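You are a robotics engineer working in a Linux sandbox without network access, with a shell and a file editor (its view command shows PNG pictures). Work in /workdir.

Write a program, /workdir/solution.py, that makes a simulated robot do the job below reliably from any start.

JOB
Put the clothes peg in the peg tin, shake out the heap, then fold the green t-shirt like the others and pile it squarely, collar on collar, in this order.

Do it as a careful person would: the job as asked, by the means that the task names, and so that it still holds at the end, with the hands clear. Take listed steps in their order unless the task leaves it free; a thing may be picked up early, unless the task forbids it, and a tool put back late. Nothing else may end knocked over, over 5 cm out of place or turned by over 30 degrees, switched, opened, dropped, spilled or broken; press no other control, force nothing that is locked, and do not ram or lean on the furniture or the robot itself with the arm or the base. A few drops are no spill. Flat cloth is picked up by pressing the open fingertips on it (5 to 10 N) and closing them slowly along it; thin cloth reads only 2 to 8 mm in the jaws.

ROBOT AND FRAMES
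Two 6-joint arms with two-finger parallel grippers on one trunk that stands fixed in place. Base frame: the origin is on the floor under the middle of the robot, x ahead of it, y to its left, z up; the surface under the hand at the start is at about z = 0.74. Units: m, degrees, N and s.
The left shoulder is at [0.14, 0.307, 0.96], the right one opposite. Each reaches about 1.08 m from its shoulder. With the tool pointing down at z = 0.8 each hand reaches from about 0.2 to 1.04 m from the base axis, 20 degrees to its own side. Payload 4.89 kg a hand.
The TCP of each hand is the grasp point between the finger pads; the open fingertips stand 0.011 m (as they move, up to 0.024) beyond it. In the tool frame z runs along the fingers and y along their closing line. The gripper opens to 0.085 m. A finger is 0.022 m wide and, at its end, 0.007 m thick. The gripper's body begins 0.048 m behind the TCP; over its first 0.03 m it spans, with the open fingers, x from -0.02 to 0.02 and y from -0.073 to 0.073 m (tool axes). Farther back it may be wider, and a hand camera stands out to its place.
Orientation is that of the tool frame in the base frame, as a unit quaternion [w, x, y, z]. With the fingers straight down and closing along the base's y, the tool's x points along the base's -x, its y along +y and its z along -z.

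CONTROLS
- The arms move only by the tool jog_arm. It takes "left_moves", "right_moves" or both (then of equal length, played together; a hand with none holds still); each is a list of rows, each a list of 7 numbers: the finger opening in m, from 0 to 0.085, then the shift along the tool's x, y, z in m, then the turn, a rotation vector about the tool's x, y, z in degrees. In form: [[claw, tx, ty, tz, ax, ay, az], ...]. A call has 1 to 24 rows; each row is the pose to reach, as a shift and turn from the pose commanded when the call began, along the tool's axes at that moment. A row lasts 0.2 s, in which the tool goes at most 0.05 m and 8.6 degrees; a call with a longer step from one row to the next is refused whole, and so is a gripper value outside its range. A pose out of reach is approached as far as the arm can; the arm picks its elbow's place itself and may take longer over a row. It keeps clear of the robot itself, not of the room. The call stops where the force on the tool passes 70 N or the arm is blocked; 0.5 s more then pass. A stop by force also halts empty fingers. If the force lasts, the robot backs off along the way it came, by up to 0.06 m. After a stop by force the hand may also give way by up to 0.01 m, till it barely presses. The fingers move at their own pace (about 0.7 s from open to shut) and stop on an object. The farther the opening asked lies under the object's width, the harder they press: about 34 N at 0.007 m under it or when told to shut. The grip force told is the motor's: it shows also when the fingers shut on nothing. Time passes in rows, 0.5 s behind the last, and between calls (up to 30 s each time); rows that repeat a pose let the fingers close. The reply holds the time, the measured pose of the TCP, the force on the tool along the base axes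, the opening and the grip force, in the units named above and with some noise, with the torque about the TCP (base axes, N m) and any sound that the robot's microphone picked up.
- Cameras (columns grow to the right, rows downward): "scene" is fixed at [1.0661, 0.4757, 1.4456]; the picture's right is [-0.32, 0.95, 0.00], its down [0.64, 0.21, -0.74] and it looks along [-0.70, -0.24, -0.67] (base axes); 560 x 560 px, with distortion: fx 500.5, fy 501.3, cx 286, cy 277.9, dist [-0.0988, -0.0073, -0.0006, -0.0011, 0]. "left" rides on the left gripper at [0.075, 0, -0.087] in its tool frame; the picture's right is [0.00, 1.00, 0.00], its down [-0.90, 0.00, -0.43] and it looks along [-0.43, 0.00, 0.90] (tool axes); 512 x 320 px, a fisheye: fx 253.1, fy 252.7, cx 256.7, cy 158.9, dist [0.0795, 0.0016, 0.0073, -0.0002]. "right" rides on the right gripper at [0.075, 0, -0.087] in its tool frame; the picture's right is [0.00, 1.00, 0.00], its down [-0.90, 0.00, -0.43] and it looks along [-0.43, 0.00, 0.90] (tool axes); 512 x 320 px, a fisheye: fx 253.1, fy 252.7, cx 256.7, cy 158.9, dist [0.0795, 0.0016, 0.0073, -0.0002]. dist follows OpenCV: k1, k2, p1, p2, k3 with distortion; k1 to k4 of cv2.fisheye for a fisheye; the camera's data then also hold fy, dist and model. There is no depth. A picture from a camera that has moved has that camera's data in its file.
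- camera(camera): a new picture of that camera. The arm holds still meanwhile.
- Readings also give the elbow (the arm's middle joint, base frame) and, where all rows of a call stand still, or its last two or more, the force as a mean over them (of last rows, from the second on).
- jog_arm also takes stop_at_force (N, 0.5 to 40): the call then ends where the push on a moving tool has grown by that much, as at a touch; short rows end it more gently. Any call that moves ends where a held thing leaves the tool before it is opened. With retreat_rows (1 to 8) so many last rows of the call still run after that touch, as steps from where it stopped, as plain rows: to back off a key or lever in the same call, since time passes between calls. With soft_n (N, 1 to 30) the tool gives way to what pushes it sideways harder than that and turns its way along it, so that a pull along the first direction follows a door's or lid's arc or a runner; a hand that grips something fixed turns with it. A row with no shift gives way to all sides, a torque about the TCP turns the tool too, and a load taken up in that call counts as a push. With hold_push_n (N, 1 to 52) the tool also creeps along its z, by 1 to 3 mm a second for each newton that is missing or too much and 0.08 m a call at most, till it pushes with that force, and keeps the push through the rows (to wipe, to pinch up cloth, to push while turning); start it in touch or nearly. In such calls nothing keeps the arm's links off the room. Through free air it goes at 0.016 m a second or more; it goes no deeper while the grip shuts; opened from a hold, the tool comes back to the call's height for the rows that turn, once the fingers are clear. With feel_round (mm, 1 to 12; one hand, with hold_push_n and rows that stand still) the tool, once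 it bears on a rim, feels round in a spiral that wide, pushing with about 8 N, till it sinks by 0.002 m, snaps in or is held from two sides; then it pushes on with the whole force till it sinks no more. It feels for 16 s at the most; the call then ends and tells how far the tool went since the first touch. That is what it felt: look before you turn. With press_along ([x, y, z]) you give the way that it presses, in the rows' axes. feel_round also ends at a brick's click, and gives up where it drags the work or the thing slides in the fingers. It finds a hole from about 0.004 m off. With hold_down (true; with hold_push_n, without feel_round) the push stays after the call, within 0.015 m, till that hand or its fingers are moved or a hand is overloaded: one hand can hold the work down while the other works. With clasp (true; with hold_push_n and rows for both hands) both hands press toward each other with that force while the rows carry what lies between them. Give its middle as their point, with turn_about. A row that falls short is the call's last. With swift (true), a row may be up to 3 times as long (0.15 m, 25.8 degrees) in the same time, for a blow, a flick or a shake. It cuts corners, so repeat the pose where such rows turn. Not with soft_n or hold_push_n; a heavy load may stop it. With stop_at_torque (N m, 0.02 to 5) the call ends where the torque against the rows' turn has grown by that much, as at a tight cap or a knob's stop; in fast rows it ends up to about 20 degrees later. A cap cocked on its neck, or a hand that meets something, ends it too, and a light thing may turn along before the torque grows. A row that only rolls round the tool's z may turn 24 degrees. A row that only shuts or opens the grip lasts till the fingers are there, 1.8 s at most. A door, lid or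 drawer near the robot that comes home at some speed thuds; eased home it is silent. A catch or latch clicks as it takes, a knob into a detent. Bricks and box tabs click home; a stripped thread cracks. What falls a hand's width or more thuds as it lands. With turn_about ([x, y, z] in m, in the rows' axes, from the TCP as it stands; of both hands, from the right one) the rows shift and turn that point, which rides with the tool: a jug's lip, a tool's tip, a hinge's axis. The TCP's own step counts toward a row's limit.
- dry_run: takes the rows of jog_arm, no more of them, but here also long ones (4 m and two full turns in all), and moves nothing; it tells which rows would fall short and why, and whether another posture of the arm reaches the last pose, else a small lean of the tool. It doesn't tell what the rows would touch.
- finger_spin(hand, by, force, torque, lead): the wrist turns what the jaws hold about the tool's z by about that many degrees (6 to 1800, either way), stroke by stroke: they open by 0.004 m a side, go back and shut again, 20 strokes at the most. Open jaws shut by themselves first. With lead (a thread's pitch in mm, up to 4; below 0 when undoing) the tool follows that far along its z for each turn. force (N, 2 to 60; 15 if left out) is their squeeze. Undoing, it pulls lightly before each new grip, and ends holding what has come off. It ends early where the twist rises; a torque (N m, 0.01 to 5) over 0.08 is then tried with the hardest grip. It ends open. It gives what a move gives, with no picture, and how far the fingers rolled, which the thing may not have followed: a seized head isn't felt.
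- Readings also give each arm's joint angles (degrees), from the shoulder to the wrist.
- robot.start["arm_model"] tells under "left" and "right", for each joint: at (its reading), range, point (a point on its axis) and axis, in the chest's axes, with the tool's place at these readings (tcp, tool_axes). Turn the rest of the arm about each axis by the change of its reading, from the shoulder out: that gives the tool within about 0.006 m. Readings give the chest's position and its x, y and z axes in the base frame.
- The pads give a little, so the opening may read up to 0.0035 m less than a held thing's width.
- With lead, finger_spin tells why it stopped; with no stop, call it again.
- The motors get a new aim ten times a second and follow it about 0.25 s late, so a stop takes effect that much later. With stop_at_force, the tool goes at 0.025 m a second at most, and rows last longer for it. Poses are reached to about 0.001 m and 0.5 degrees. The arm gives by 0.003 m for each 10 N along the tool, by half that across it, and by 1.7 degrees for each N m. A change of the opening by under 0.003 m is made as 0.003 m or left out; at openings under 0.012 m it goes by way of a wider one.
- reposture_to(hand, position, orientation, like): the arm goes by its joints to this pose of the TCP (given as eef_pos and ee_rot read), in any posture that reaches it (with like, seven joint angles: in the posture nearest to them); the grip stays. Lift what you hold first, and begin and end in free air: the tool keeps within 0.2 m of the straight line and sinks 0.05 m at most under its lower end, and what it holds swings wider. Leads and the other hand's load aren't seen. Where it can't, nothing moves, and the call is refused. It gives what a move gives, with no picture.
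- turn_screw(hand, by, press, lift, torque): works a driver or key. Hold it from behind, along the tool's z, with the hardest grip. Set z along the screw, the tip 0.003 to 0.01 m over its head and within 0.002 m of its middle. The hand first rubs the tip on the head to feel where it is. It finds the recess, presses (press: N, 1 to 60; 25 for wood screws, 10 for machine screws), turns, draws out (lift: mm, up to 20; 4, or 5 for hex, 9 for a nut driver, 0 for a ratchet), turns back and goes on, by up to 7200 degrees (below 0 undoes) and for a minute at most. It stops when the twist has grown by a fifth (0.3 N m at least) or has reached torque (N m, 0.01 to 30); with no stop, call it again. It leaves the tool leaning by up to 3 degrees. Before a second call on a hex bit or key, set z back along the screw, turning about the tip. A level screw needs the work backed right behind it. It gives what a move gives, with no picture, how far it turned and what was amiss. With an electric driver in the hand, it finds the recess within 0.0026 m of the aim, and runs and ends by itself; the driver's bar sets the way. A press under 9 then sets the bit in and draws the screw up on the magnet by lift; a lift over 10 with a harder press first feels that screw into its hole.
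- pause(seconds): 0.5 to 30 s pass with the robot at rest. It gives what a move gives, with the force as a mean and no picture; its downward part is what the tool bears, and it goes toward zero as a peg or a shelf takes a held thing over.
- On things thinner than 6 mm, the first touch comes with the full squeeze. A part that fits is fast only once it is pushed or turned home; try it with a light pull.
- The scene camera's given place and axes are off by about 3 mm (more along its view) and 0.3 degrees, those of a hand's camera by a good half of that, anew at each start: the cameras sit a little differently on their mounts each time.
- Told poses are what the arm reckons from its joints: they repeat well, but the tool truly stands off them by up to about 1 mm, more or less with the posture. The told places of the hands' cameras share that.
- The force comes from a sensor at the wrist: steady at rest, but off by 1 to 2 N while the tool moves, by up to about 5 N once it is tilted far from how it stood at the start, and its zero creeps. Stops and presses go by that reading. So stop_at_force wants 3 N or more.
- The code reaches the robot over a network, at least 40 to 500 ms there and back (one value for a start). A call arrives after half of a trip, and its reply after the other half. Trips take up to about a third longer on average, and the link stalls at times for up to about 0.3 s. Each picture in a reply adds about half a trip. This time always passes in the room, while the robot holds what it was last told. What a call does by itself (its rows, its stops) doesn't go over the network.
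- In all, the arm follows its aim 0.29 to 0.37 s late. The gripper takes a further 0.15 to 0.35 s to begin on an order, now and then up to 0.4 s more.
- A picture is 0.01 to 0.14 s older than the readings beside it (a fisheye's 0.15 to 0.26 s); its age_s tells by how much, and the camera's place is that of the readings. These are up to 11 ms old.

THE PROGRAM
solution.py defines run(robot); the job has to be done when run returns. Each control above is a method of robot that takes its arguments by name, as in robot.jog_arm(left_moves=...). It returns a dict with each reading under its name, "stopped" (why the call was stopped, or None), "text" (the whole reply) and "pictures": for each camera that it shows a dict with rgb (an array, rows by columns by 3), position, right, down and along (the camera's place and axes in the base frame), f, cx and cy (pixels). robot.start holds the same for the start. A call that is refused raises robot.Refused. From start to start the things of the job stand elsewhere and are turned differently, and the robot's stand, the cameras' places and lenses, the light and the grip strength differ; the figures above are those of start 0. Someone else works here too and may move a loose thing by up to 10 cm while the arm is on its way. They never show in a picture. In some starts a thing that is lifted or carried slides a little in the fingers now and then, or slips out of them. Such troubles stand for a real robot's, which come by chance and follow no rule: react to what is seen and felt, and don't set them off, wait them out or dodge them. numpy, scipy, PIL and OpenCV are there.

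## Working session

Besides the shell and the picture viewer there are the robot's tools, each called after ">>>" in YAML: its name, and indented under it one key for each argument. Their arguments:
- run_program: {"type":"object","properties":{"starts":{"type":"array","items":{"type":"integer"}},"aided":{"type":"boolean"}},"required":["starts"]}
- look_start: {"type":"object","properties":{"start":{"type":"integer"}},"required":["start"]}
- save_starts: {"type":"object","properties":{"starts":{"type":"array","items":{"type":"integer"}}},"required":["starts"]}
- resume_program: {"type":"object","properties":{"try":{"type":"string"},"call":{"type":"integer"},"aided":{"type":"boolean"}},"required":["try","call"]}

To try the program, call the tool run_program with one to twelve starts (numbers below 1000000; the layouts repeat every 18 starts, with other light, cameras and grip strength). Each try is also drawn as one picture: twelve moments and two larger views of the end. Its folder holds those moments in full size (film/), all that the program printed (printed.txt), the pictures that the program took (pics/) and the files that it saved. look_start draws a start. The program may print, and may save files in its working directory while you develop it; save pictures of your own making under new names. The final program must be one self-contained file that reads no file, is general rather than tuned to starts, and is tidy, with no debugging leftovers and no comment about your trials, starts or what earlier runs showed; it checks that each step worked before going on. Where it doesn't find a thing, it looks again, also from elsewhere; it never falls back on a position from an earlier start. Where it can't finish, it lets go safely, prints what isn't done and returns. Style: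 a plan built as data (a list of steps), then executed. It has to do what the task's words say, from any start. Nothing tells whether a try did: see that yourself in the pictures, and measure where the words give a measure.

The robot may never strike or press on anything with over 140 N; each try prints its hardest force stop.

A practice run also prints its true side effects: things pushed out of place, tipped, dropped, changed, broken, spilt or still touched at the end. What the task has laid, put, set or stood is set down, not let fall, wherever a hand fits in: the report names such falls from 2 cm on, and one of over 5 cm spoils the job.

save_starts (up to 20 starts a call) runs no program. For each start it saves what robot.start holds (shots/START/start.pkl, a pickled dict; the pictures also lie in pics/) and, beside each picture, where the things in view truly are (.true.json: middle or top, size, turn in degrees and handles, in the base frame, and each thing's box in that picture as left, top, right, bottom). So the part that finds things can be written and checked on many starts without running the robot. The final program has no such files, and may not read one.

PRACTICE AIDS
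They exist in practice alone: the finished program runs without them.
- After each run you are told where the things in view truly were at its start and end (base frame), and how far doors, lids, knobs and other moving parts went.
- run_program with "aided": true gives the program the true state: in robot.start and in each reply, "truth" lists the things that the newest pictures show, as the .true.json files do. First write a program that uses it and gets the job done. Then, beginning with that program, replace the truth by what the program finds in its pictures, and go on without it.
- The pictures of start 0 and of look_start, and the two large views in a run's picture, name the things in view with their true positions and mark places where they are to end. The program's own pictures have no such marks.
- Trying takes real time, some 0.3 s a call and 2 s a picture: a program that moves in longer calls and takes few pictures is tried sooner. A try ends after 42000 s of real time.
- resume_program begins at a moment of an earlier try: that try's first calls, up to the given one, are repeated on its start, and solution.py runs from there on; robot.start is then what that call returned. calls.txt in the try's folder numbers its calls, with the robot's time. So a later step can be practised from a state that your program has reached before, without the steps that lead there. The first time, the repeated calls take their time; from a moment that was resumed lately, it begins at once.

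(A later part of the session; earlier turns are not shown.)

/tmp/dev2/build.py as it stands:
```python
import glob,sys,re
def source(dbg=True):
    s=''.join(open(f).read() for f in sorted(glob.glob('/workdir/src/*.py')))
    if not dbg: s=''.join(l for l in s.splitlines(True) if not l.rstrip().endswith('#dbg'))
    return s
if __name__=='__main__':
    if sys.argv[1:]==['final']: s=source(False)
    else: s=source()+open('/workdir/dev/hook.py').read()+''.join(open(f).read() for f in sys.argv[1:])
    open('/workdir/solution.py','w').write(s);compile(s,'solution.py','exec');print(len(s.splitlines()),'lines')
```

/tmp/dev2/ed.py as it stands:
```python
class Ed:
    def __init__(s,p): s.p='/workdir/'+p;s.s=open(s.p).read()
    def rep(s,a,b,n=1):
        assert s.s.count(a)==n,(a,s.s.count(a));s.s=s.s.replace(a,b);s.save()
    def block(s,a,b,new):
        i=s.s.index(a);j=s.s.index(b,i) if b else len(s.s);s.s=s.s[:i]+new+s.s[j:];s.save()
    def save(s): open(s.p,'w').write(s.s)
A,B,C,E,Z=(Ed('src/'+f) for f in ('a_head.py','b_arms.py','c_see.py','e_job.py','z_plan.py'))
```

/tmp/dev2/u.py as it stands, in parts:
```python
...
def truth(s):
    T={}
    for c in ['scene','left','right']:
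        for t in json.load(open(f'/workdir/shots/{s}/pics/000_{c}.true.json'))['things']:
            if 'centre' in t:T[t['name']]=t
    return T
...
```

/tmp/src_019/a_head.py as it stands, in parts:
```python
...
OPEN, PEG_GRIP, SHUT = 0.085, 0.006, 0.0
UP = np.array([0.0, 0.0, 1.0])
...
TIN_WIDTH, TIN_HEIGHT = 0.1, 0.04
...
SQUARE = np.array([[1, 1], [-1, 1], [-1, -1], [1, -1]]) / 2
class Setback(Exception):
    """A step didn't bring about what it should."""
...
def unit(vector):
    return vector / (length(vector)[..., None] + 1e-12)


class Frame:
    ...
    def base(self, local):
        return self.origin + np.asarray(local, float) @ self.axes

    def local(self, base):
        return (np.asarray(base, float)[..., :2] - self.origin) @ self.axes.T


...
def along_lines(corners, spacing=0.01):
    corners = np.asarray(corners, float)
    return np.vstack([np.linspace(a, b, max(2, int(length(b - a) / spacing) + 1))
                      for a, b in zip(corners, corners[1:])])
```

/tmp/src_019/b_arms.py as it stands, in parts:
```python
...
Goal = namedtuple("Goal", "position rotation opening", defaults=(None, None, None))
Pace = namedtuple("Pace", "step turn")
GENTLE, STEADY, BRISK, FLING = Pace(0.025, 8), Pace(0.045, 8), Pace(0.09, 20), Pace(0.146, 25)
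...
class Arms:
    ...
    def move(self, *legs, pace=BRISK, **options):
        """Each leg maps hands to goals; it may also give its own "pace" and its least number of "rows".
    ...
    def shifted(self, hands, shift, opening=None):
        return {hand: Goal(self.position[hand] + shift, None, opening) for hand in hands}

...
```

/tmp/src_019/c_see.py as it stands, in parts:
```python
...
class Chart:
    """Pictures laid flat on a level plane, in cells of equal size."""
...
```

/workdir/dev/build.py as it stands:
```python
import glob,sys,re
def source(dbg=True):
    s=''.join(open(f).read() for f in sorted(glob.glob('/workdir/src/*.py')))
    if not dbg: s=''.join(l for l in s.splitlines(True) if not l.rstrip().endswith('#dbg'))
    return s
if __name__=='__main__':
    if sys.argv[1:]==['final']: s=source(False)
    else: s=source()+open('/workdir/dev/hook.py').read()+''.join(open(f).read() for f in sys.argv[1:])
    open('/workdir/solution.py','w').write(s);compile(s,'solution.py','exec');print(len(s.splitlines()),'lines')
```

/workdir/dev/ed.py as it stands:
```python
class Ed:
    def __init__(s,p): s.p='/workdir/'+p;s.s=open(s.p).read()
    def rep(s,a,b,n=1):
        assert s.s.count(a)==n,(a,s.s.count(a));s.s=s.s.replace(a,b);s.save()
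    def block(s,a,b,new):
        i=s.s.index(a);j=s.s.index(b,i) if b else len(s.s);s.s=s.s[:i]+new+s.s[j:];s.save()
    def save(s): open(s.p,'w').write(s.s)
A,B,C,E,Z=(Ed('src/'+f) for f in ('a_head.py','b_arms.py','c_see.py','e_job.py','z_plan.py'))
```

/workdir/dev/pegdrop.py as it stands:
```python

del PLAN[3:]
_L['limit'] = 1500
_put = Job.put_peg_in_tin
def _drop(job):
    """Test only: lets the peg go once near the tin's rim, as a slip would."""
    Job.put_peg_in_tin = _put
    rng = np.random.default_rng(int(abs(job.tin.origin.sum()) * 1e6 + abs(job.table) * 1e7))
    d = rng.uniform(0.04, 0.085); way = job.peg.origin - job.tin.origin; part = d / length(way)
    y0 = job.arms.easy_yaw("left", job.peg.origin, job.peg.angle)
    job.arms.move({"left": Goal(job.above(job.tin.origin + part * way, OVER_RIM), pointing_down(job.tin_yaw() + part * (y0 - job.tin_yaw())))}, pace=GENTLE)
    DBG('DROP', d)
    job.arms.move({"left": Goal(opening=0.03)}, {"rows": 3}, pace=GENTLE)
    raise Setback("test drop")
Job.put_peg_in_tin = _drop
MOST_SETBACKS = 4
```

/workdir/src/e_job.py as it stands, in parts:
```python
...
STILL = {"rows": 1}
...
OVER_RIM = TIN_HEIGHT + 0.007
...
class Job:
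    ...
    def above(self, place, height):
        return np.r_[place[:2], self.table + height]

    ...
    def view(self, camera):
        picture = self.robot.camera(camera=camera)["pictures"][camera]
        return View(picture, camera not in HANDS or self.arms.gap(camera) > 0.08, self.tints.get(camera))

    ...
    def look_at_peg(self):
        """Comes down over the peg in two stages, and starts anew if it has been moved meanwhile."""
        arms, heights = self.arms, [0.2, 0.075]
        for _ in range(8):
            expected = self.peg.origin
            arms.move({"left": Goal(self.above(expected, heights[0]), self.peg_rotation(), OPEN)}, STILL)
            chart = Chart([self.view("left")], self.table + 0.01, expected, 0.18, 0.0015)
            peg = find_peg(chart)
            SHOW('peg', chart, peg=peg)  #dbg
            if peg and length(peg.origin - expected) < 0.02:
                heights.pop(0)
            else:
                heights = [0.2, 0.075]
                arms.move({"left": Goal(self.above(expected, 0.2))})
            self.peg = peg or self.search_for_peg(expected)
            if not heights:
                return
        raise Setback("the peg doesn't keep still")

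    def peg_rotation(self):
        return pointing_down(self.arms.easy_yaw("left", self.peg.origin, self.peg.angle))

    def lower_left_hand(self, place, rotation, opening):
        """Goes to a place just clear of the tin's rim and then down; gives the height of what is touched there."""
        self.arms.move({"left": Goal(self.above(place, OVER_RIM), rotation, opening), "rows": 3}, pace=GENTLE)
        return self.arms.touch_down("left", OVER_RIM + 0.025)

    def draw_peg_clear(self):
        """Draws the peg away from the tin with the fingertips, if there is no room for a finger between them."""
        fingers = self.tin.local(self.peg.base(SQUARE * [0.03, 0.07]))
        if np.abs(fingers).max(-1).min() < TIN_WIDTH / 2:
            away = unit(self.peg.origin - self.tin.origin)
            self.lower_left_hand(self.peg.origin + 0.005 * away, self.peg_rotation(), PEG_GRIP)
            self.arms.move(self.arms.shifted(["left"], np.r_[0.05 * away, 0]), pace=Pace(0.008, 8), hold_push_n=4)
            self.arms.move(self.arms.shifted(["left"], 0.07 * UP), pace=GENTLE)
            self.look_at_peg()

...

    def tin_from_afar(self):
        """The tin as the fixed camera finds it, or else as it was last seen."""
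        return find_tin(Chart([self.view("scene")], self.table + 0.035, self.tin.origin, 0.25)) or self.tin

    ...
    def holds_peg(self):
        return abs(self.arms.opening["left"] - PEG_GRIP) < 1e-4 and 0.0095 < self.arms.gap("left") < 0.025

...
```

>>> run_program:
  starts: [0,1,2,3,4,5,6,7,8,10,12,13]
  aided: true

```text
start 0: the program ran to its end; ended at 209 s after 169 calls; force stops 0; side effects: none; picture: runs/020_start0/film.png
truly, at the start (base frame, m): clothes peg middle [0.515, 0.351, 0.746], turned -100.0 degrees; peg tin top [0.633, 0.462, 0.744], turned -83.0 degrees; green work t-shirt middle [0.624, 0.057, 0.795], its own corners (two of the hem, then the upper outer ends) [[0.548, 0.106, 0.742], [0.584, 0.081, 0.742], [0.543, 0.027, 0.758], [0.54, 0.044, 0.741]], the middle of its top edge [0.641, 0.046, 0.837], 10% lying open; peg tin middle [0.633, 0.462, 0.76], turned -83.0 degrees
truly, at the end (base frame, m): clothes peg middle [0.597, 0.429, 0.786], turned -59.0 degrees; peg tin top [0.633, 0.462, 0.744], turned -83.0 degrees; green work t-shirt middle [0.624, 0.057, 0.795], its own corners (two of the hem, then the upper outer ends) [[0.548, 0.106, 0.742], [0.584, 0.081, 0.742], [0.543, 0.027, 0.758], [0.54, 0.044, 0.741]], the middle of its top edge [0.641, 0.046, 0.837], 10% lying open
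Setback in 'put the peg in the tin': test drop
Setback in 'put the peg in the tin': the peg doesn't keep still
Setback in 'put the peg in the tin': the peg doesn't keep still
Setback in 'put the peg in the tin': the peg doesn't keep still
Setback in 'put the peg in the tin': the peg doesn't keep still
Not done: put the peg in the tin

start 1: the program ran to its end; ended at 76 s after 45 calls; force stops 0; side effects: none; picture: runs/020_start1/film.png
truly, at the start (base frame, m): clothes peg middle [0.281, 0.218, 0.737], turned 88.0 degrees; peg tin top [0.367, 0.318, 0.735], turned -93.0 degrees; green work t-shirt middle [0.497, 0.005, 0.786], its own corners (two of the hem, then the upper outer ends) [[0.583, -0.021, 0.733], [0.542, -0.007, 0.733], [0.566, 0.056, 0.749], [0.574, 0.041, 0.732]], the middle of its top edge [0.478, 0.011, 0.827], 10% lying open; peg tin middle [0.367, 0.318, 0.751], turned -93.0 degrees; grey work shorts middle [0.691, 0.509, 0.771], its own corners (two of the hem, then the upper outer ends) [[0.657, 0.452, 0.738], [0.762, 0.423, 0.738], [0.744, 0.611, 0.738], [0.625, 0.531, 0.738]], the middle of its top edge [0.599, 0.59, 0.737], 20% lying open; small laundry basket middle [0.693, 0.51, 0.776], turned -85.0 degrees
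truly, at the end (base frame, m): clothes peg middle [0.367, 0.315, 0.741], turned 130.0 degrees; peg tin top [0.367, 0.318, 0.735], turned -93.0 degrees; green work t-shirt middle [0.497, 0.005, 0.786], its own corners (two of the hem, then the upper outer ends) [[0.583, -0.021, 0.733], [0.542, -0.007, 0.733], [0.566, 0.056, 0.749], [0.574, 0.041, 0.732]], the middle of its top edge [0.478, 0.011, 0.827], 10% lying open; peg tin middle [0.367, 0.318, 0.751], turned -93.0 degrees; grey work shorts middle [0.691, 0.509, 0.771], its own corners (two of the hem, then the upper outer ends) [[0.657, 0.452, 0.738], [0.762, 0.423, 0.738], [0.744, 0.611, 0.738], [0.625, 0.531, 0.738]], the middle of its top edge [0.599, 0.59, 0.737], 20% lying open; folded blue t-shirt middle [0.476, -0.46, 0.76], turned -168.0 degrees; small laundry basket middle [0.693, 0.51, 0.776], turned -85.0 degrees; folded red t-shirt middle [0.48, -0.467, 0.74], turned -169.0 degrees
Setback in 'put the peg in the tin': test drop
Done: the peg is in its tin and the green t-shirt lies folded on the pile.

start 2: the program ran to its end; ended at 42 s after 27 calls; force stops 0; side effects: clothes peg was let fall 2 cm into its place; picture: runs/020_start2/film.png
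truly, at the start (base frame, m): clothes peg middle [0.394, 0.279, 0.756], turned -5.0 degrees; peg tin top [0.42, 0.455, 0.754], turned 54.0 degrees; green work t-shirt middle [0.579, 0.074, 0.79], its own corners (two of the hem, then the upper outer ends) [[0.69, 0.08, 0.752], [0.568, 0.046, 0.751], [0.671, 0.174, 0.753], [0.658, 0.007, 0.751]], the middle of its top edge [0.462, 0.106, 0.753], 12% lying open; peg tin middle [0.42, 0.455, 0.77], turned 54.0 degrees; grey work shorts middle [0.819, 0.56, 0.79], its own corners (two of the hem, then the upper outer ends) [[0.779, 0.506, 0.756], [0.881, 0.467, 0.756], [0.881, 0.656, 0.756], [0.755, 0.587, 0.756]], the middle of its top edge [0.734, 0.649, 0.756], 20% lying open; small laundry basket middle [0.821, 0.56, 0.795], turned -90.0 degrees
truly, at the end (base frame, m): clothes peg middle [0.419, 0.453, 0.76], turned -40.0 degrees; peg tin top [0.419, 0.454, 0.754], turned 54.0 degrees; green work t-shirt middle [0.579, 0.074, 0.79], its own corners (two of the hem, then the upper outer ends) [[0.69, 0.08, 0.752], [0.568, 0.046, 0.751], [0.671, 0.174, 0.753], [0.658, 0.007, 0.751]], the middle of its top edge [0.462, 0.106, 0.753], 12% lying open; peg tin middle [0.419, 0.454, 0.77], turned 54.0 degrees; grey work shorts middle [0.819, 0.56, 0.79], its own corners (two of the hem, then the upper outer ends) [[0.779, 0.506, 0.756], [0.881, 0.467, 0.756], [0.881, 0.656, 0.756], [0.755, 0.587, 0.756]], the middle of its top edge [0.734, 0.649, 0.756], 20% lying open; folded blue t-shirt middle [0.516, -0.369, 0.779], turned -176.0 degrees; small laundry basket middle [0.821, 0.56, 0.795], turned -90.0 degrees; folded red t-shirt middle [0.517, -0.376, 0.759], turned -177.0 degrees
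Setback in 'put the peg in the tin': test drop
Done: the peg is in its tin and the green t-shirt lies folded on the pile.

start 3: the program ran to its end; ended at 91 s after 67 calls; force stops 0; side effects: none; picture: runs/020_start3/film.png
truly, at the start (base frame, m): clothes peg middle [0.687, 0.372, 0.738], turned 142.0 degrees; peg tin top [0.747, 0.513, 0.736], turned -77.0 degrees; green work t-shirt middle [0.798, 0.104, 0.786], its own corners (two of the hem, then the upper outer ends) [[0.873, 0.054, 0.733], [0.837, 0.079, 0.733], [0.879, 0.133, 0.749], [0.882, 0.116, 0.733]], the middle of its top edge [0.781, 0.115, 0.828], 10% lying open; folded blue t-shirt middle [0.627, -0.332, 0.761], turned 171.0 degrees; folded red t-shirt middle [0.624, -0.339, 0.741], turned 169.0 degrees
truly, at the end (base frame, m): clothes peg middle [0.745, 0.514, 0.742], turned 150.0 degrees; peg tin top [0.747, 0.513, 0.736], turned -77.0 degrees; green work t-shirt middle [0.798, 0.104, 0.786], its own corners (two of the hem, then the upper outer ends) [[0.873, 0.054, 0.733], [0.837, 0.079, 0.733], [0.879, 0.133, 0.749], [0.882, 0.116, 0.733]], the middle of its top edge [0.781, 0.115, 0.828], 10% lying open; peg tin middle [0.747, 0.513, 0.752], turned -77.0 degrees; grey work shorts middle [1.13, 0.531, 0.771], its own corners (two of the hem, then the upper outer ends) [[1.08, 0.486, 0.738], [1.172, 0.428, 0.738], [1.209, 0.613, 0.738], [1.072, 0.57, 0.738]], the middle of its top edge [1.065, 0.635, 0.738], 20% lying open; small laundry basket middle [1.132, 0.531, 0.777], turned -101.0 degrees; folded blue t-shirt middle [0.627, -0.332, 0.761], turned 171.0 degrees; folded red t-shirt middle [0.624, -0.339, 0.741], turned 169.0 degrees
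Setback in 'put the peg in the tin': test drop
Setback in 'put the peg in the tin': the peg isn't between the fingers
Done: the peg is in its tin and the green t-shirt lies folded on the pile.

start 4: the program ran to its end; ended at 77 s after 45 calls; force stops 0; side effects: none; picture: runs/020_start4/film.png
truly, at the start (base frame, m): clothes peg middle [0.506, 0.237, 0.75], turned -85.0 degrees; peg tin top [0.491, 0.382, 0.748], turned -84.0 degrees; green work t-shirt middle [0.609, 0.02, 0.784], its own corners (two of the hem, then the upper outer ends) [[0.498, 0.025, 0.746], [0.623, 0.047, 0.745], [0.507, -0.07, 0.747], [0.537, 0.095, 0.745]], the middle of its top edge [0.722, -0.024, 0.747], 12% lying open; peg tin middle [0.491, 0.382, 0.764], turned -84.0 degrees; folded blue t-shirt middle [0.518, -0.422, 0.773], turned 179.0 degrees; folded red t-shirt middle [0.518, -0.429, 0.753], turned 177.0 degrees
truly, at the end (base frame, m): clothes peg middle [0.49, 0.382, 0.754], turned -39.0 degrees; peg tin top [0.491, 0.382, 0.748], turned -84.0 degrees; green work t-shirt middle [0.609, 0.02, 0.784], its own corners (two of the hem, then the upper outer ends) [[0.498, 0.025, 0.746], [0.623, 0.047, 0.745], [0.507, -0.07, 0.747], [0.537, 0.095, 0.745]], the middle of its top edge [0.722, -0.024, 0.747], 12% lying open; peg tin middle [0.491, 0.382, 0.764], turned -84.0 degrees; folded blue t-shirt middle [0.518, -0.422, 0.773], turned 179.0 degrees; folded red t-shirt middle [0.518, -0.429, 0.753], turned 177.0 degrees; grey work shorts middle [0.911, 0.466, 0.784], its own corners (two of the hem, then the upper outer ends) [[0.866, 0.416, 0.751], [0.963, 0.368, 0.75], [0.982, 0.556, 0.751], [0.849, 0.5, 0.75]], the middle of its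 top edge [0.835, 0.563, 0.75], 20% lying open; small laundry basket middle [0.913, 0.466, 0.789], turned -96.0 degrees
Setback in 'put the peg in the tin': test drop
Done: the peg is in its tin and the green t-shirt lies folded on the pile.

start 5: the program ran to its end; ended at 69 s after 45 calls; force stops 0; side effects: none; picture: runs/020_start5/film.png
truly, at the start (base frame, m): clothes peg middle [0.544, 0.269, 0.75], turned 117.0 degrees; peg tin top [0.632, 0.394, 0.748], turned -91.0 degrees; green work t-shirt middle [0.716, 0.035, 0.785], its own corners (two of the hem, then the upper outer ends) [[0.827, 0.031, 0.747], [0.702, 0.008, 0.746], [0.816, 0.127, 0.748], [0.789, -0.039, 0.746]], the middle of its top edge [0.602, 0.077, 0.747], 12% lying open; peg tin middle [0.632, 0.394, 0.764], turned -91.0 degrees
truly, at the end (base frame, m): clothes peg middle [0.632, 0.395, 0.755], turned 135.0 degrees; peg tin top [0.632, 0.394, 0.748], turned -91.0 degrees; green work t-shirt middle [0.716, 0.035, 0.785], its own corners (two of the hem, then the upper outer ends) [[0.827, 0.031, 0.747], [0.702, 0.008, 0.746], [0.816, 0.127, 0.748], [0.789, -0.039, 0.746]], the middle of its top edge [0.602, 0.077, 0.747], 12% lying open; peg tin middle [0.632, 0.394, 0.764], turned -91.0 degrees; grey work shorts middle [0.998, 0.497, 0.784], its own corners (two of the hem, then the upper outer ends) [[0.954, 0.447, 0.751], [1.052, 0.4, 0.751], [1.068, 0.588, 0.751], [0.936, 0.53, 0.751]], the middle of its top edge [0.922, 0.593, 0.751], 20% lying open; small laundry basket middle [1.0, 0.498, 0.789], turned -95.0 degrees; folded blue t-shirt middle [0.618, -0.428, 0.774], turned 174.0 degrees; folded red t-shirt middle [0.612, -0.436,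 0.754], turned 173.0 degrees
Setback in 'put the peg in the tin': test drop
Done: the peg is in its tin and the green t-shirt lies folded on the pile.

start 6: the program ran to its end; ended at 105 s after 59 calls; force stops 0; side effects: none; picture: runs/020_start6/film.png
truly, at the start (base frame, m): clothes peg middle [0.409, 0.261, 0.741], turned 61.0 degrees; peg tin top [0.459, 0.405, 0.739], turned -74.0 degrees; green work t-shirt middle [0.524, 0.016, 0.789], its own corners (two of the hem, then the upper outer ends) [[0.442, 0.056, 0.736], [0.481, 0.036, 0.736], [0.447, -0.023, 0.752], [0.442, -0.006, 0.736]], the middle of its top edge [0.542, 0.007, 0.831], 10% lying open; peg tin middle [0.459, 0.405, 0.755], turned -74.0 degrees; grey work shorts middle [0.812, 0.473, 0.774], its own corners (two of the hem, then the upper outer ends) [[0.768, 0.422, 0.741], [0.867, 0.376, 0.741], [0.88, 0.565, 0.741], [0.749, 0.504, 0.741]], the middle of its top edge [0.733, 0.567, 0.741], 20% lying open; small laundry basket middle [0.814, 0.473, 0.78], turned -94.0 degrees
truly, at the end (base frame, m): clothes peg middle [0.459, 0.404, 0.745], turned -29.0 degrees; peg tin top [0.459, 0.405, 0.739], turned -74.0 degrees; green work t-shirt middle [0.524, 0.016, 0.789], its own corners (two of the hem, then the upper outer ends) [[0.442, 0.056, 0.736], [0.481, 0.036, 0.736], [0.447, -0.023, 0.752], [0.442, -0.006, 0.736]], the middle of its top edge [0.542, 0.007, 0.831], 10% lying open; peg tin middle [0.459, 0.405, 0.755], turned -74.0 degrees; grey work shorts middle [0.812, 0.473, 0.774], its own corners (two of the hem, then the upper outer ends) [[0.768, 0.422, 0.741], [0.867, 0.376, 0.741], [0.88, 0.565, 0.741], [0.749, 0.504, 0.741]],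 the middle of its top edge [0.733, 0.567, 0.741], 20% lying open; small laundry basket middle [0.814, 0.473, 0.78], turned -94.0 degrees; folded blue t-shirt middle [0.43, -0.46, 0.764], turned 176.0 degrees; folded red t-shirt middle [0.425, -0.468, 0.744], turned 175.0 degrees
Setback in 'put the peg in the tin': the peg isn't between the fingers
Setback in 'put the peg in the tin': test drop
Done: the peg is in its tin and the green t-shirt lies folded on the pile.

start 7: the program ran to its end; ended at 90 s after 65 calls; force stops 0; side effects: none; picture: runs/020_start7/film.png
truly, at the start (base frame, m): clothes peg middle [0.345, 0.351, 0.738], turned -172.0 degrees; peg tin top [0.427, 0.528, 0.736], turned -61.0 degrees; green work t-shirt middle [0.499, 0.147, 0.772], its own corners (two of the hem, then the upper outer ends) [[0.388, 0.147, 0.734], [0.511, 0.174, 0.733], [0.401, 0.052, 0.735], [0.423, 0.218, 0.733]], the middle of its top edge [0.614, 0.108, 0.735], 12% lying open; peg tin middle [0.427, 0.528, 0.752], turned -61.0 degrees; grey work shorts middle [0.78, 0.605, 0.772], its own corners (two of the hem, then the upper outer ends) [[0.737, 0.554, 0.738], [0.837, 0.51, 0.738], [0.847, 0.699, 0.738], [0.717, 0.636, 0.738]], the middle of its top edge [0.701, 0.699, 0.738], 20% lying open
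truly, at the end (base frame, m): clothes peg middle [0.425, 0.528, 0.742], turned 165.0 degrees; peg tin top [0.427, 0.528, 0.736], turned -61.0 degrees; green work t-shirt middle [0.499, 0.147, 0.772], its own corners (two of the hem, then the upper outer ends) [[0.388, 0.147, 0.734], [0.511, 0.174, 0.733], [0.401, 0.052, 0.735], [0.423, 0.218, 0.733]], the middle of its top edge [0.614, 0.108, 0.735], 12% lying open; peg tin middle [0.427, 0.528, 0.752], turned -61.0 degrees; grey work shorts middle [0.78, 0.605, 0.772], its own corners (two of the hem, then the upper outer ends) [[0.737, 0.554, 0.738], [0.837, 0.51, 0.738], [0.847, 0.699, 0.738], [0.717, 0.636, 0.738]], the middle of its top edge [0.701, 0.699, 0.738], 20% lying open; small laundry basket middle [0.782, 0.606, 0.777], turned -93.0 degrees
Setback in 'put the peg in the tin': test drop
Done: the peg is in its tin and the green t-shirt lies folded on the pile.

start 8: the program ran to its end; ended at 123 s after 67 calls; force stops 0; side effects: none; picture: runs/020_start8/film.png
truly, at the start (base frame, m): clothes peg middle [0.527, 0.295, 0.754], turned 35.0 degrees; peg tin top [0.601, 0.399, 0.752], turned -134.0 degrees; green work t-shirt middle [0.61, 0.006, 0.788], its own corners (two of the hem, then the upper outer ends) [[0.501, 0.026, 0.75], [0.628, 0.03, 0.749], [0.497, -0.07, 0.751], [0.549, 0.089, 0.749]], the middle of its top edge [0.716, -0.054, 0.751], 12% lying open; peg tin middle [0.601, 0.399, 0.768], turned -134.0 degrees; folded blue t-shirt middle [0.462, -0.43, 0.777], turned 163.0 degrees
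truly, at the end (base frame, m): clothes peg middle [0.602, 0.395, 0.758], turned 0.0 degrees; peg tin top [0.602, 0.399, 0.752], turned -134.0 degrees; green work t-shirt middle [0.61, 0.006, 0.788], its own corners (two of the hem, then the upper outer ends) [[0.501, 0.026, 0.75], [0.628, 0.03, 0.749], [0.497, -0.07, 0.751], [0.549, 0.089, 0.749]], the middle of its top edge [0.716, -0.054, 0.751], 12% lying open; peg tin middle [0.602, 0.399, 0.768], turned -134.0 degrees; grey work shorts middle [0.972, 0.404, 0.788], its own corners (two of the hem, then the upper outer ends) [[0.92, 0.361, 0.755], [1.01, 0.3, 0.754], [1.055, 0.483, 0.755], [0.916, 0.446, 0.754]], the middle of its top edge [0.911, 0.511, 0.754], 20% lying open; small laundry basket middle [0.974, 0.404, 0.793], turned -104.0 degrees; folded blue t-shirt middle [0.462, -0.43, 0.777], turned 163.0 degrees; folded red t-shirt middle [0.452, -0.436, 0.757], turned 162.0 degrees
Setback in 'put the peg in the tin': test drop
Setback in 'put the peg in the tin': the peg isn't between the fingers
Done: the peg is in its tin and the green t-shirt lies folded on the pile.

start 10: the program ran to its end; ended at 89 s after 56 calls; force stops 0; side effects: none; picture: runs/020_start10/film.png
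truly, at the start (base frame, m): clothes peg middle [0.361, 0.359, 0.746], turned -107.0 degrees; peg tin top [0.457, 0.487, 0.744], turned -87.0 degrees; green work t-shirt middle [0.499, 0.164, 0.781], its own corners (two of the hem, then the upper outer ends) [[0.388, 0.158, 0.743], [0.51, 0.191, 0.742], [0.406, 0.064, 0.744], [0.421, 0.231, 0.742]], the middle of its top edge [0.616, 0.13, 0.743], 12% lying open; peg tin middle [0.457, 0.487, 0.76], turned -87.0 degrees
truly, at the end (base frame, m): clothes peg middle [0.456, 0.482, 0.75], turned 139.0 degrees; peg tin top [0.457, 0.487, 0.744], turned -87.0 degrees; green work t-shirt middle [0.499, 0.164, 0.781], its own corners (two of the hem, then the upper outer ends) [[0.388, 0.158, 0.743], [0.51, 0.191, 0.742], [0.406, 0.064, 0.744], [0.421, 0.231, 0.742]], the middle of its top edge [0.616, 0.13, 0.743], 12% lying open; peg tin middle [0.457, 0.487, 0.76], turned -87.0 degrees; grey work shorts middle [0.759, 0.635, 0.78], its own corners (two of the hem, then the upper outer ends) [[0.718, 0.581, 0.747], [0.82, 0.542, 0.747], [0.821, 0.731, 0.747], [0.694, 0.663, 0.747]], the middle of its top edge [0.675, 0.725, 0.747], 20% lying open; small laundry basket middle [0.761, 0.635, 0.785], turned -90.0 degrees; folded blue t-shirt middle [0.441, -0.325, 0.77], turned -179.0 degrees; folded red t-shirt middle [0.438, -0.332, 0.75], turned 180.0 degrees
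Setback in 'put the peg in the tin': test drop
Done: the peg is in its tin and the green t-shirt lies folded on the pile.

start 12: the program ran to its end; ended at 39 s after 27 calls; force stops 0; side effects: none; picture: runs/020_start12/film.png
truly, at the start (base frame, m): clothes peg middle [0.319, 0.279, 0.742], turned 45.0 degrees; peg tin top [0.408, 0.429, 0.74], turned -96.0 degrees; green work t-shirt middle [0.552, 0.063, 0.791], its own corners (two of the hem, then the upper outer ends) [[0.462, 0.077, 0.738], [0.505, 0.069, 0.738], [0.489, 0.003, 0.754], [0.48, 0.018, 0.737]], the middle of its top edge [0.571, 0.06, 0.833], 10% lying open; peg tin middle [0.408, 0.429, 0.756], turned -96.0 degrees; grey work shorts middle [0.695, 0.583, 0.776], its own corners (two of the hem, then the upper outer ends) [[0.668, 0.522, 0.743], [0.776, 0.507, 0.743], [0.734, 0.691, 0.743], [0.626, 0.595, 0.743]], the middle of its top edge [0.593, 0.651, 0.743], 20% lying open; small laundry basket middle [0.697, 0.584, 0.781], turned -77.0 degrees
truly, at the end (base frame, m): clothes peg middle [0.38, 0.407, 0.767], turned 47.0 degrees; peg tin top [0.408, 0.429, 0.74], turned -96.0 degrees; green work t-shirt middle [0.552, 0.063, 0.791], its own corners (two of the hem, then the upper outer ends) [[0.462, 0.077, 0.738], [0.505, 0.069, 0.738], [0.489, 0.003, 0.754], [0.48, 0.018, 0.737]], the middle of its top edge [0.571, 0.06, 0.833], 10% lying open; peg tin middle [0.408, 0.429, 0.756], turned -96.0 degrees; grey work shorts middle [0.695, 0.583, 0.776], its own corners (two of the hem, then the upper outer ends) [[0.668, 0.522, 0.743], [0.776, 0.507, 0.743], [0.734, 0.691, 0.743], [0.626, 0.595, 0.743]], the middle of its top edge [0.593, 0.651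, 0.743], 20% lying open; small laundry basket middle [0.697, 0.584, 0.781], turned -77.0 degrees; folded blue t-shirt middle [0.594, -0.393, 0.766], turned -164.0 degrees; folded red t-shirt middle [0.595, -0.4, 0.745], turned -166.0 degrees
Setback in 'put the peg in the tin': test drop
Done: the peg is in its tin and the green t-shirt lies folded on the pile.

start 13: the program ran to its end; ended at 88 s after 56 calls; force stops 0; side effects: none; picture: runs/020_start13/film.png
truly, at the start (base frame, m): clothes peg middle [0.309, 0.166, 0.749], turned 101.0 degrees; peg tin top [0.36, 0.329, 0.747], turned -115.0 degrees; green work t-shirt middle [0.51, -0.01, 0.783], its own corners (two of the hem, then the upper outer ends) [[0.401, -0.031, 0.746], [0.517, 0.019, 0.745], [0.432, -0.122, 0.746], [0.423, 0.045, 0.744]], the middle of its top edge [0.631, -0.026, 0.746], 12% lying open; grey work shorts middle [0.7, 0.494, 0.783], its own corners (two of the hem, then the upper outer ends) [[0.668, 0.435, 0.75], [0.774, 0.41, 0.75], [0.748, 0.598, 0.75], [0.632, 0.512, 0.75]], the middle of its top edge [0.604, 0.57, 0.75], 20% lying open; small laundry basket middle [0.702, 0.494, 0.788], turned -82.0 degrees; peg tin middle [0.36, 0.329, 0.763], turned -115.0 degrees
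truly, at the end (base frame, m): clothes peg middle [0.36, 0.33, 0.753], turned -161.0 degrees; peg tin top [0.36, 0.329, 0.747], turned -115.0 degrees; green work t-shirt middle [0.51, -0.01, 0.783], its own corners (two of the hem, then the upper outer ends) [[0.401, -0.031, 0.746], [0.517, 0.019, 0.745], [0.432, -0.122, 0.746], [0.423, 0.045, 0.744]], the middle of its top edge [0.631, -0.026, 0.746], 12% lying open; peg tin middle [0.36, 0.329, 0.763], turned -115.0 degrees; grey work shorts middle [0.7, 0.494, 0.783], its own corners (two of the hem, then the upper outer ends) [[0.668, 0.435, 0.75], [0.774, 0.41, 0.75], [0.748, 0.598, 0.75], [0.632, 0.512, 0.75]], the middle of its top edge [0.604, 0.57, 0.75], 20% lying open; small laundry basket middle [0.702, 0.494, 0.788], turned -82.0 degrees
Setback in 'put the peg in the tin': test drop
Done: the peg is in its tin and the green t-shirt lies folded on the pile.
```

```bash
cd /workdir && for s in 6 3 8; do echo "#### $s"; grep -B14 "SETBACK the peg isn't between" runs/020_start$s/log.txt | grep -v " pic " | cut -c1-130; done; echo; sed -n '/DROP/,$p' runs/020_start0/log.txt | grep -v " pic " | head -24 | cut -c1-120;  sed -n '/DROP/,$p' runs/020_start12/log.txt | grep "red in"; python3 - <<'EOF'
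import ast
for s in (6,3,8):
    last=None
    for l in open(f'/workdir/runs/020_start{s}/truth.txt'):
        n,t=l.split(' ',1)
        for o in ast.literal_eval(t) or []:
            if o['name']=='clothes peg' and (o['centre'],o['yaw'])!=last: last=(o['centre'],o['yaw']); print(s,n,last,o['tilt'])
EOF
python3 dev/mont.py 4 384 240 $(ls runs/020_start0/pics/*left.png | sed -n '6,7p') $(ls runs/020_start12/pics/*left.png | tail -1) $(ls runs/020_start8/pics/*left.png | sed -n '6,14p')
```

```text
#### 6
 12[  23| 20.4] 6 sw l:[0.51  0.367 0.964] F[0 0 0] g85.2 
tin score 0.823
   show s04_tin Frame([0.454, 0.406],15.000)
red in tin 0.0 [-0.283 -0.173 -0.138 -0.113]
 14[  26| 23.3] 6 sw l:[0.407 0.26  0.964] F[1 0 0] g85.2 
   show s05_peg Frame([0.40673, 0.25806],62.592)
 16[  29| 26.7] 10 sw l:[0.407 0.258 0.839] F[1 0 1] g85.2 
   show s06_peg Frame([0.40898, 0.26631],63.435)
 18[  32| 28.8] 3  l:[0.408 0.266 0.811] F[0 0 1] g40.4 
 19[  35| 33.7] 24 st l:[0.409 0.266 0.757] F[0 0 2] g40.4 stopped in row 20 (left hand): the force on the tool changed by as much
 20[  38| 36.4] 5  l:[0.409 0.266 0.759] F[0 0 1] g6.8 
SETBACK the peg isn't between the fingers
#### 3
red in tin 0.0 [-0.281 -0.195 -0.164 -0.141]
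 28[  46| 39.8] 3 sw l:[0.684 0.373 0.957] F[0 0 0] g85.1 
   show s08_peg Frame([0.69757, 0.42405],168.311)
 30[  47| 40.8] 1 sw l:[0.683 0.374 0.956] F[0 1 0] g85.1 
 31[  48| 42.1] 3 sw l:[0.698 0.425 0.957] F[0 0 0] g85.1 
   show s09_peg Frame([0.69778, 0.4257],167.196)
 33[  50| 43.5] 3 sw l:[0.697 0.425 0.831] F[0 1 0] g85.1 
   show s10_peg Frame([0.69783, 0.42594],167.471)
 35[  52| 44.8] 3  l:[0.699 0.426 0.803] F[0 1 0] g39.5 
 36[  54| 46.8] 24 st l:[0.699 0.426 0.789] F[0 0 1] g39.5 stopped in row 7 (left hand): the force on the tool changed by as much 
 37[  55| 48.9] 5  l:[0.699 0.426 0.791] F[0 1 0] g5.7 
SETBACK the peg isn't between the fingers
#### 8
 26[  48| 47.4] 3 sw l:[0.664 0.398 0.971] F[0 0 0] g85.3 
tin score 0.6776
   show s07_tin Frame([0.6, 0.396],45.000)
red in tin 0.0 [-0.068 -0.03   0.004  0.022]
 28[  51| 50.0] 3 sw l:[0.528 0.294 0.972] F[0 1 0] g85.3 
   show s08_peg Frame([0.5369, 0.30883],170.134)
 30[  54| 52.7] 4 sw l:[0.537 0.309 0.847] F[0 0 0] g85.3 
   show s09_peg Frame([0.53408, 0.30953],165.964)
 32[  56| 55.0] 3  l:[0.534 0.309 0.819] F[0 0 0] g40.0 
 33[  60| 59.7] 24 st l:[0.534 0.309 0.77 ] F[0 0 1] g40.0 stopped in row 18 (left hand): the force on the tool changed by as much
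 34[  62| 62.2] 5  l:[0.534 0.309 0.773] F[0 0 0] g6.0 
SETBACK the peg isn't between the fingers

DROP 0.051
 23[  42| 39.5] 4  l:[0.595 0.427 0.811] F[0 0 0] g30.0 
SETBACK test drop
 24[  43| 41.5] 5  l:[0.595 0.427 0.964] F[ 1  0 -1] g30.0 r:[ 0.54  -0.382  1.183] F[0 0 1] g85.3 
 25[  45| 43.3] 4 sw l:[0.595 0.427 0.964] F[ 0  0 -1] g85.3 r:[ 0.54  -0.382  1.183] F[0 0 1] g85.3 
== STEP put the peg in the tin after call 25
 26[  46| 44.9] 3 sw l:[0.68  0.421 0.964] F[0 0 0] g85.3 
tin score 0.496
   show s07_tin Frame([0.632, 0.464],5.000)
red in tin 0.9225 [-0.086 -0.012  0.018  0.048]
 28[  49| 47.5] 4 sw l:[0.516 0.352 0.964] F[0 0 0] g85.3 
   show s08_peg
 30[  51| 49.1] 1 sw l:[0.517 0.351 0.965] F[0 0 0] g85.3 
 31[  53| 51.3] 6 sw l:[0.471 0.351 1.314] F[ 0  1 -1] g85.3 r:[ 0.47  -0.089  1.314] F[0 0 1] g85.3 
 34[  56| 54.4] 6 sw l:[0.604 0.429 0.964] F[0 0 0] g85.3 
   show s09_peg Frame([0.60172, 0.42045],123.179)
 36[  59| 56.5] 3 sw l:[0.601 0.42  0.839] F[0 0 0] g85.3 
   show s10_peg
 38[  61| 58.4] 2 sw l:[0.602 0.42  0.964] F[0 0 0] g85.3 
 39[  62| 60.4] 5 sw l:[0.558 0.422 1.314] F[ 0  1 -1] g85.3 r:[ 0.553 -0.021  1.314] F[0 0 1] g85.3 
 42[  66| 63.3] 5 sw l:[0.599 0.427 0.965] F[0 1 0] g85.3 
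   show s11_peg Frame([0.60011, 0.41956],119.899)
 44[  68| 65.5] 3 sw l:[0.6   0.42  0.839] F[0 0 1] g85.3 
   show s12_peg
red in tin 8.3475 [-0.148 -0.102 -0.048  0.596]
6 1 ([0.409, 0.261, 0.741], 61.0) 0
6 24 ([0.384, 0.307, 0.741], 61.0) 0
6 41 ([0.433, 0.304, 0.741], 2.0) 180
6 53 ([0.434, 0.302, 0.787], 1.0) 180
6 59 ([0.459, 0.404, 0.745], -29.0) 180
3 1 ([0.687, 0.372, 0.738], 142.0) 0
3 27 ([0.697, 0.427, 0.738], 167.0) 90
3 51 ([0.681, 0.395, 0.738], 166.0) 90
3 61 ([0.681, 0.395, 0.784], 166.0) 90
3 67 ([0.745, 0.514, 0.742], 150.0) 90
8 1 ([0.527, 0.295, 0.754], 35.0) 0
8 27 ([0.538, 0.312, 0.754], -12.0) 0
8 38 ([0.593, 0.311, 0.754], -11.0) 0
8 51 ([0.592, 0.286, 0.754], -9.0) 0
8 61 ([0.592, 0.285, 0.801], -8.0) 1
8 67 ([0.602, 0.395, 0.758], 0.0) 0
```

View /workdir/dev/v.png

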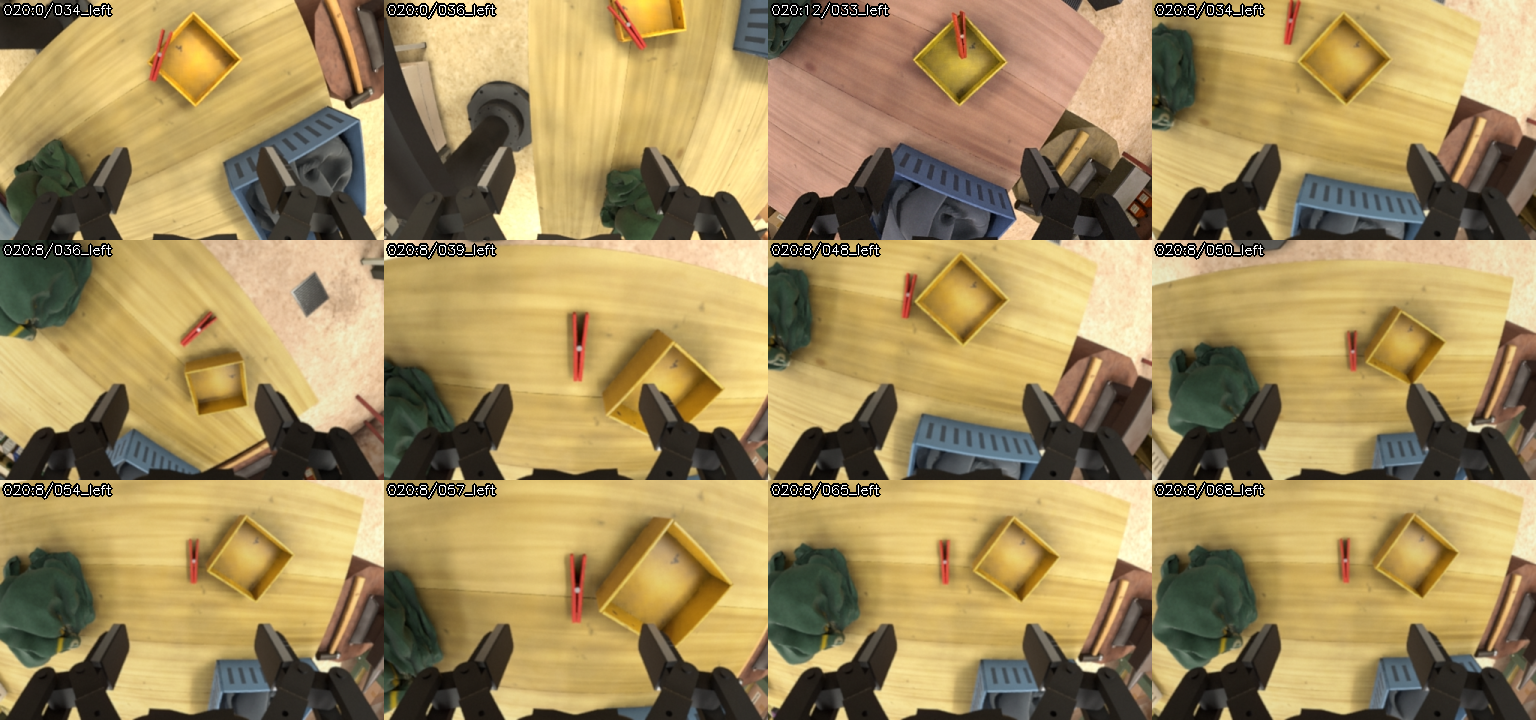

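```bash
cd /workdir/dev && cat > /tmp/e1.py <<'EOF'
from ed import *
E.rep('''            expected = self.peg.origin
            arms.move({"left": Goal(self.above(expected, heights[0]), self.peg_rotation(), OPEN)}, STILL)
            chart = Chart([self.view("left")], self.table + 0.01, expected, 0.18, 0.0015)
''','''            expected, raised = self.peg.origin, TIN_HEIGHT * self.is_over_tin(self.peg.origin)
            arms.move({"left": Goal(self.above(expected, raised + heights[0]), self.peg_rotation(), OPEN)}, STILL)
            chart = Chart([self.view("left")], self.table + raised + 0.01, expected, 0.18, 0.0015)
''')
E.block("    def draw_peg_clear", "    def tin_from_afar", '''    def is_over_tin(self, places):
        return np.abs(self.tin.local(places)).max(-1) < TIN_WIDTH / 2

    def draw_peg_clear(self):
        """Draws the peg away from the tin with the fingertips, if there is no room for a finger between them."""
        fingers = along_lines(self.peg.base(SQUARE * [0.035, 0.085]))
        if self.is_over_tin(fingers).any() and not self.is_over_tin(self.peg.origin):
            away = unit(self.peg.origin - self.tin.origin)
            self.lower_left_hand(self.peg.origin + 0.005 * away, self.peg_rotation(), PEG_GRIP)
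            self.arms.move(self.arms.shifted(["left"], np.r_[0.05 * away, 0]), pace=Pace(0.008, 8), hold_push_n=4)
            self.arms.move(self.arms.shifted(["left"], 0.07 * UP), pace=GENTLE)
            self.look_at_peg()

    def pick_up_peg(self):
        """Takes the peg from the table, or from the tin's rim if it has slipped onto that."""
        arms, place, ground = self.arms, self.peg.origin, self.table
        if self.is_over_tin(place):
            arms.move({"left": Goal(self.above(place, TIN_HEIGHT), self.peg_rotation(), 0.04)}, pace=GENTLE)
        else:
            ground = self.lower_left_hand(place, self.peg_rotation(), 0.04)
        arms.move(arms.shifted(["left"], 0.002 * UP), {"left": Goal(opening=PEG_GRIP)}, {"rows": 3}, pace=GENTLE)
        if not self.holds_peg():
            raise Setback("the peg isn't between the fingers")
        arms.table = ground
        arms.move({"left": Goal(self.above(place, OVER_RIM))}, pace=GENTLE)

''')
EOF
python3 - < /tmp/e1.py; cd ..; python3 dev/build.py dev/pegdrop.py
```

```text
1532 lines
```

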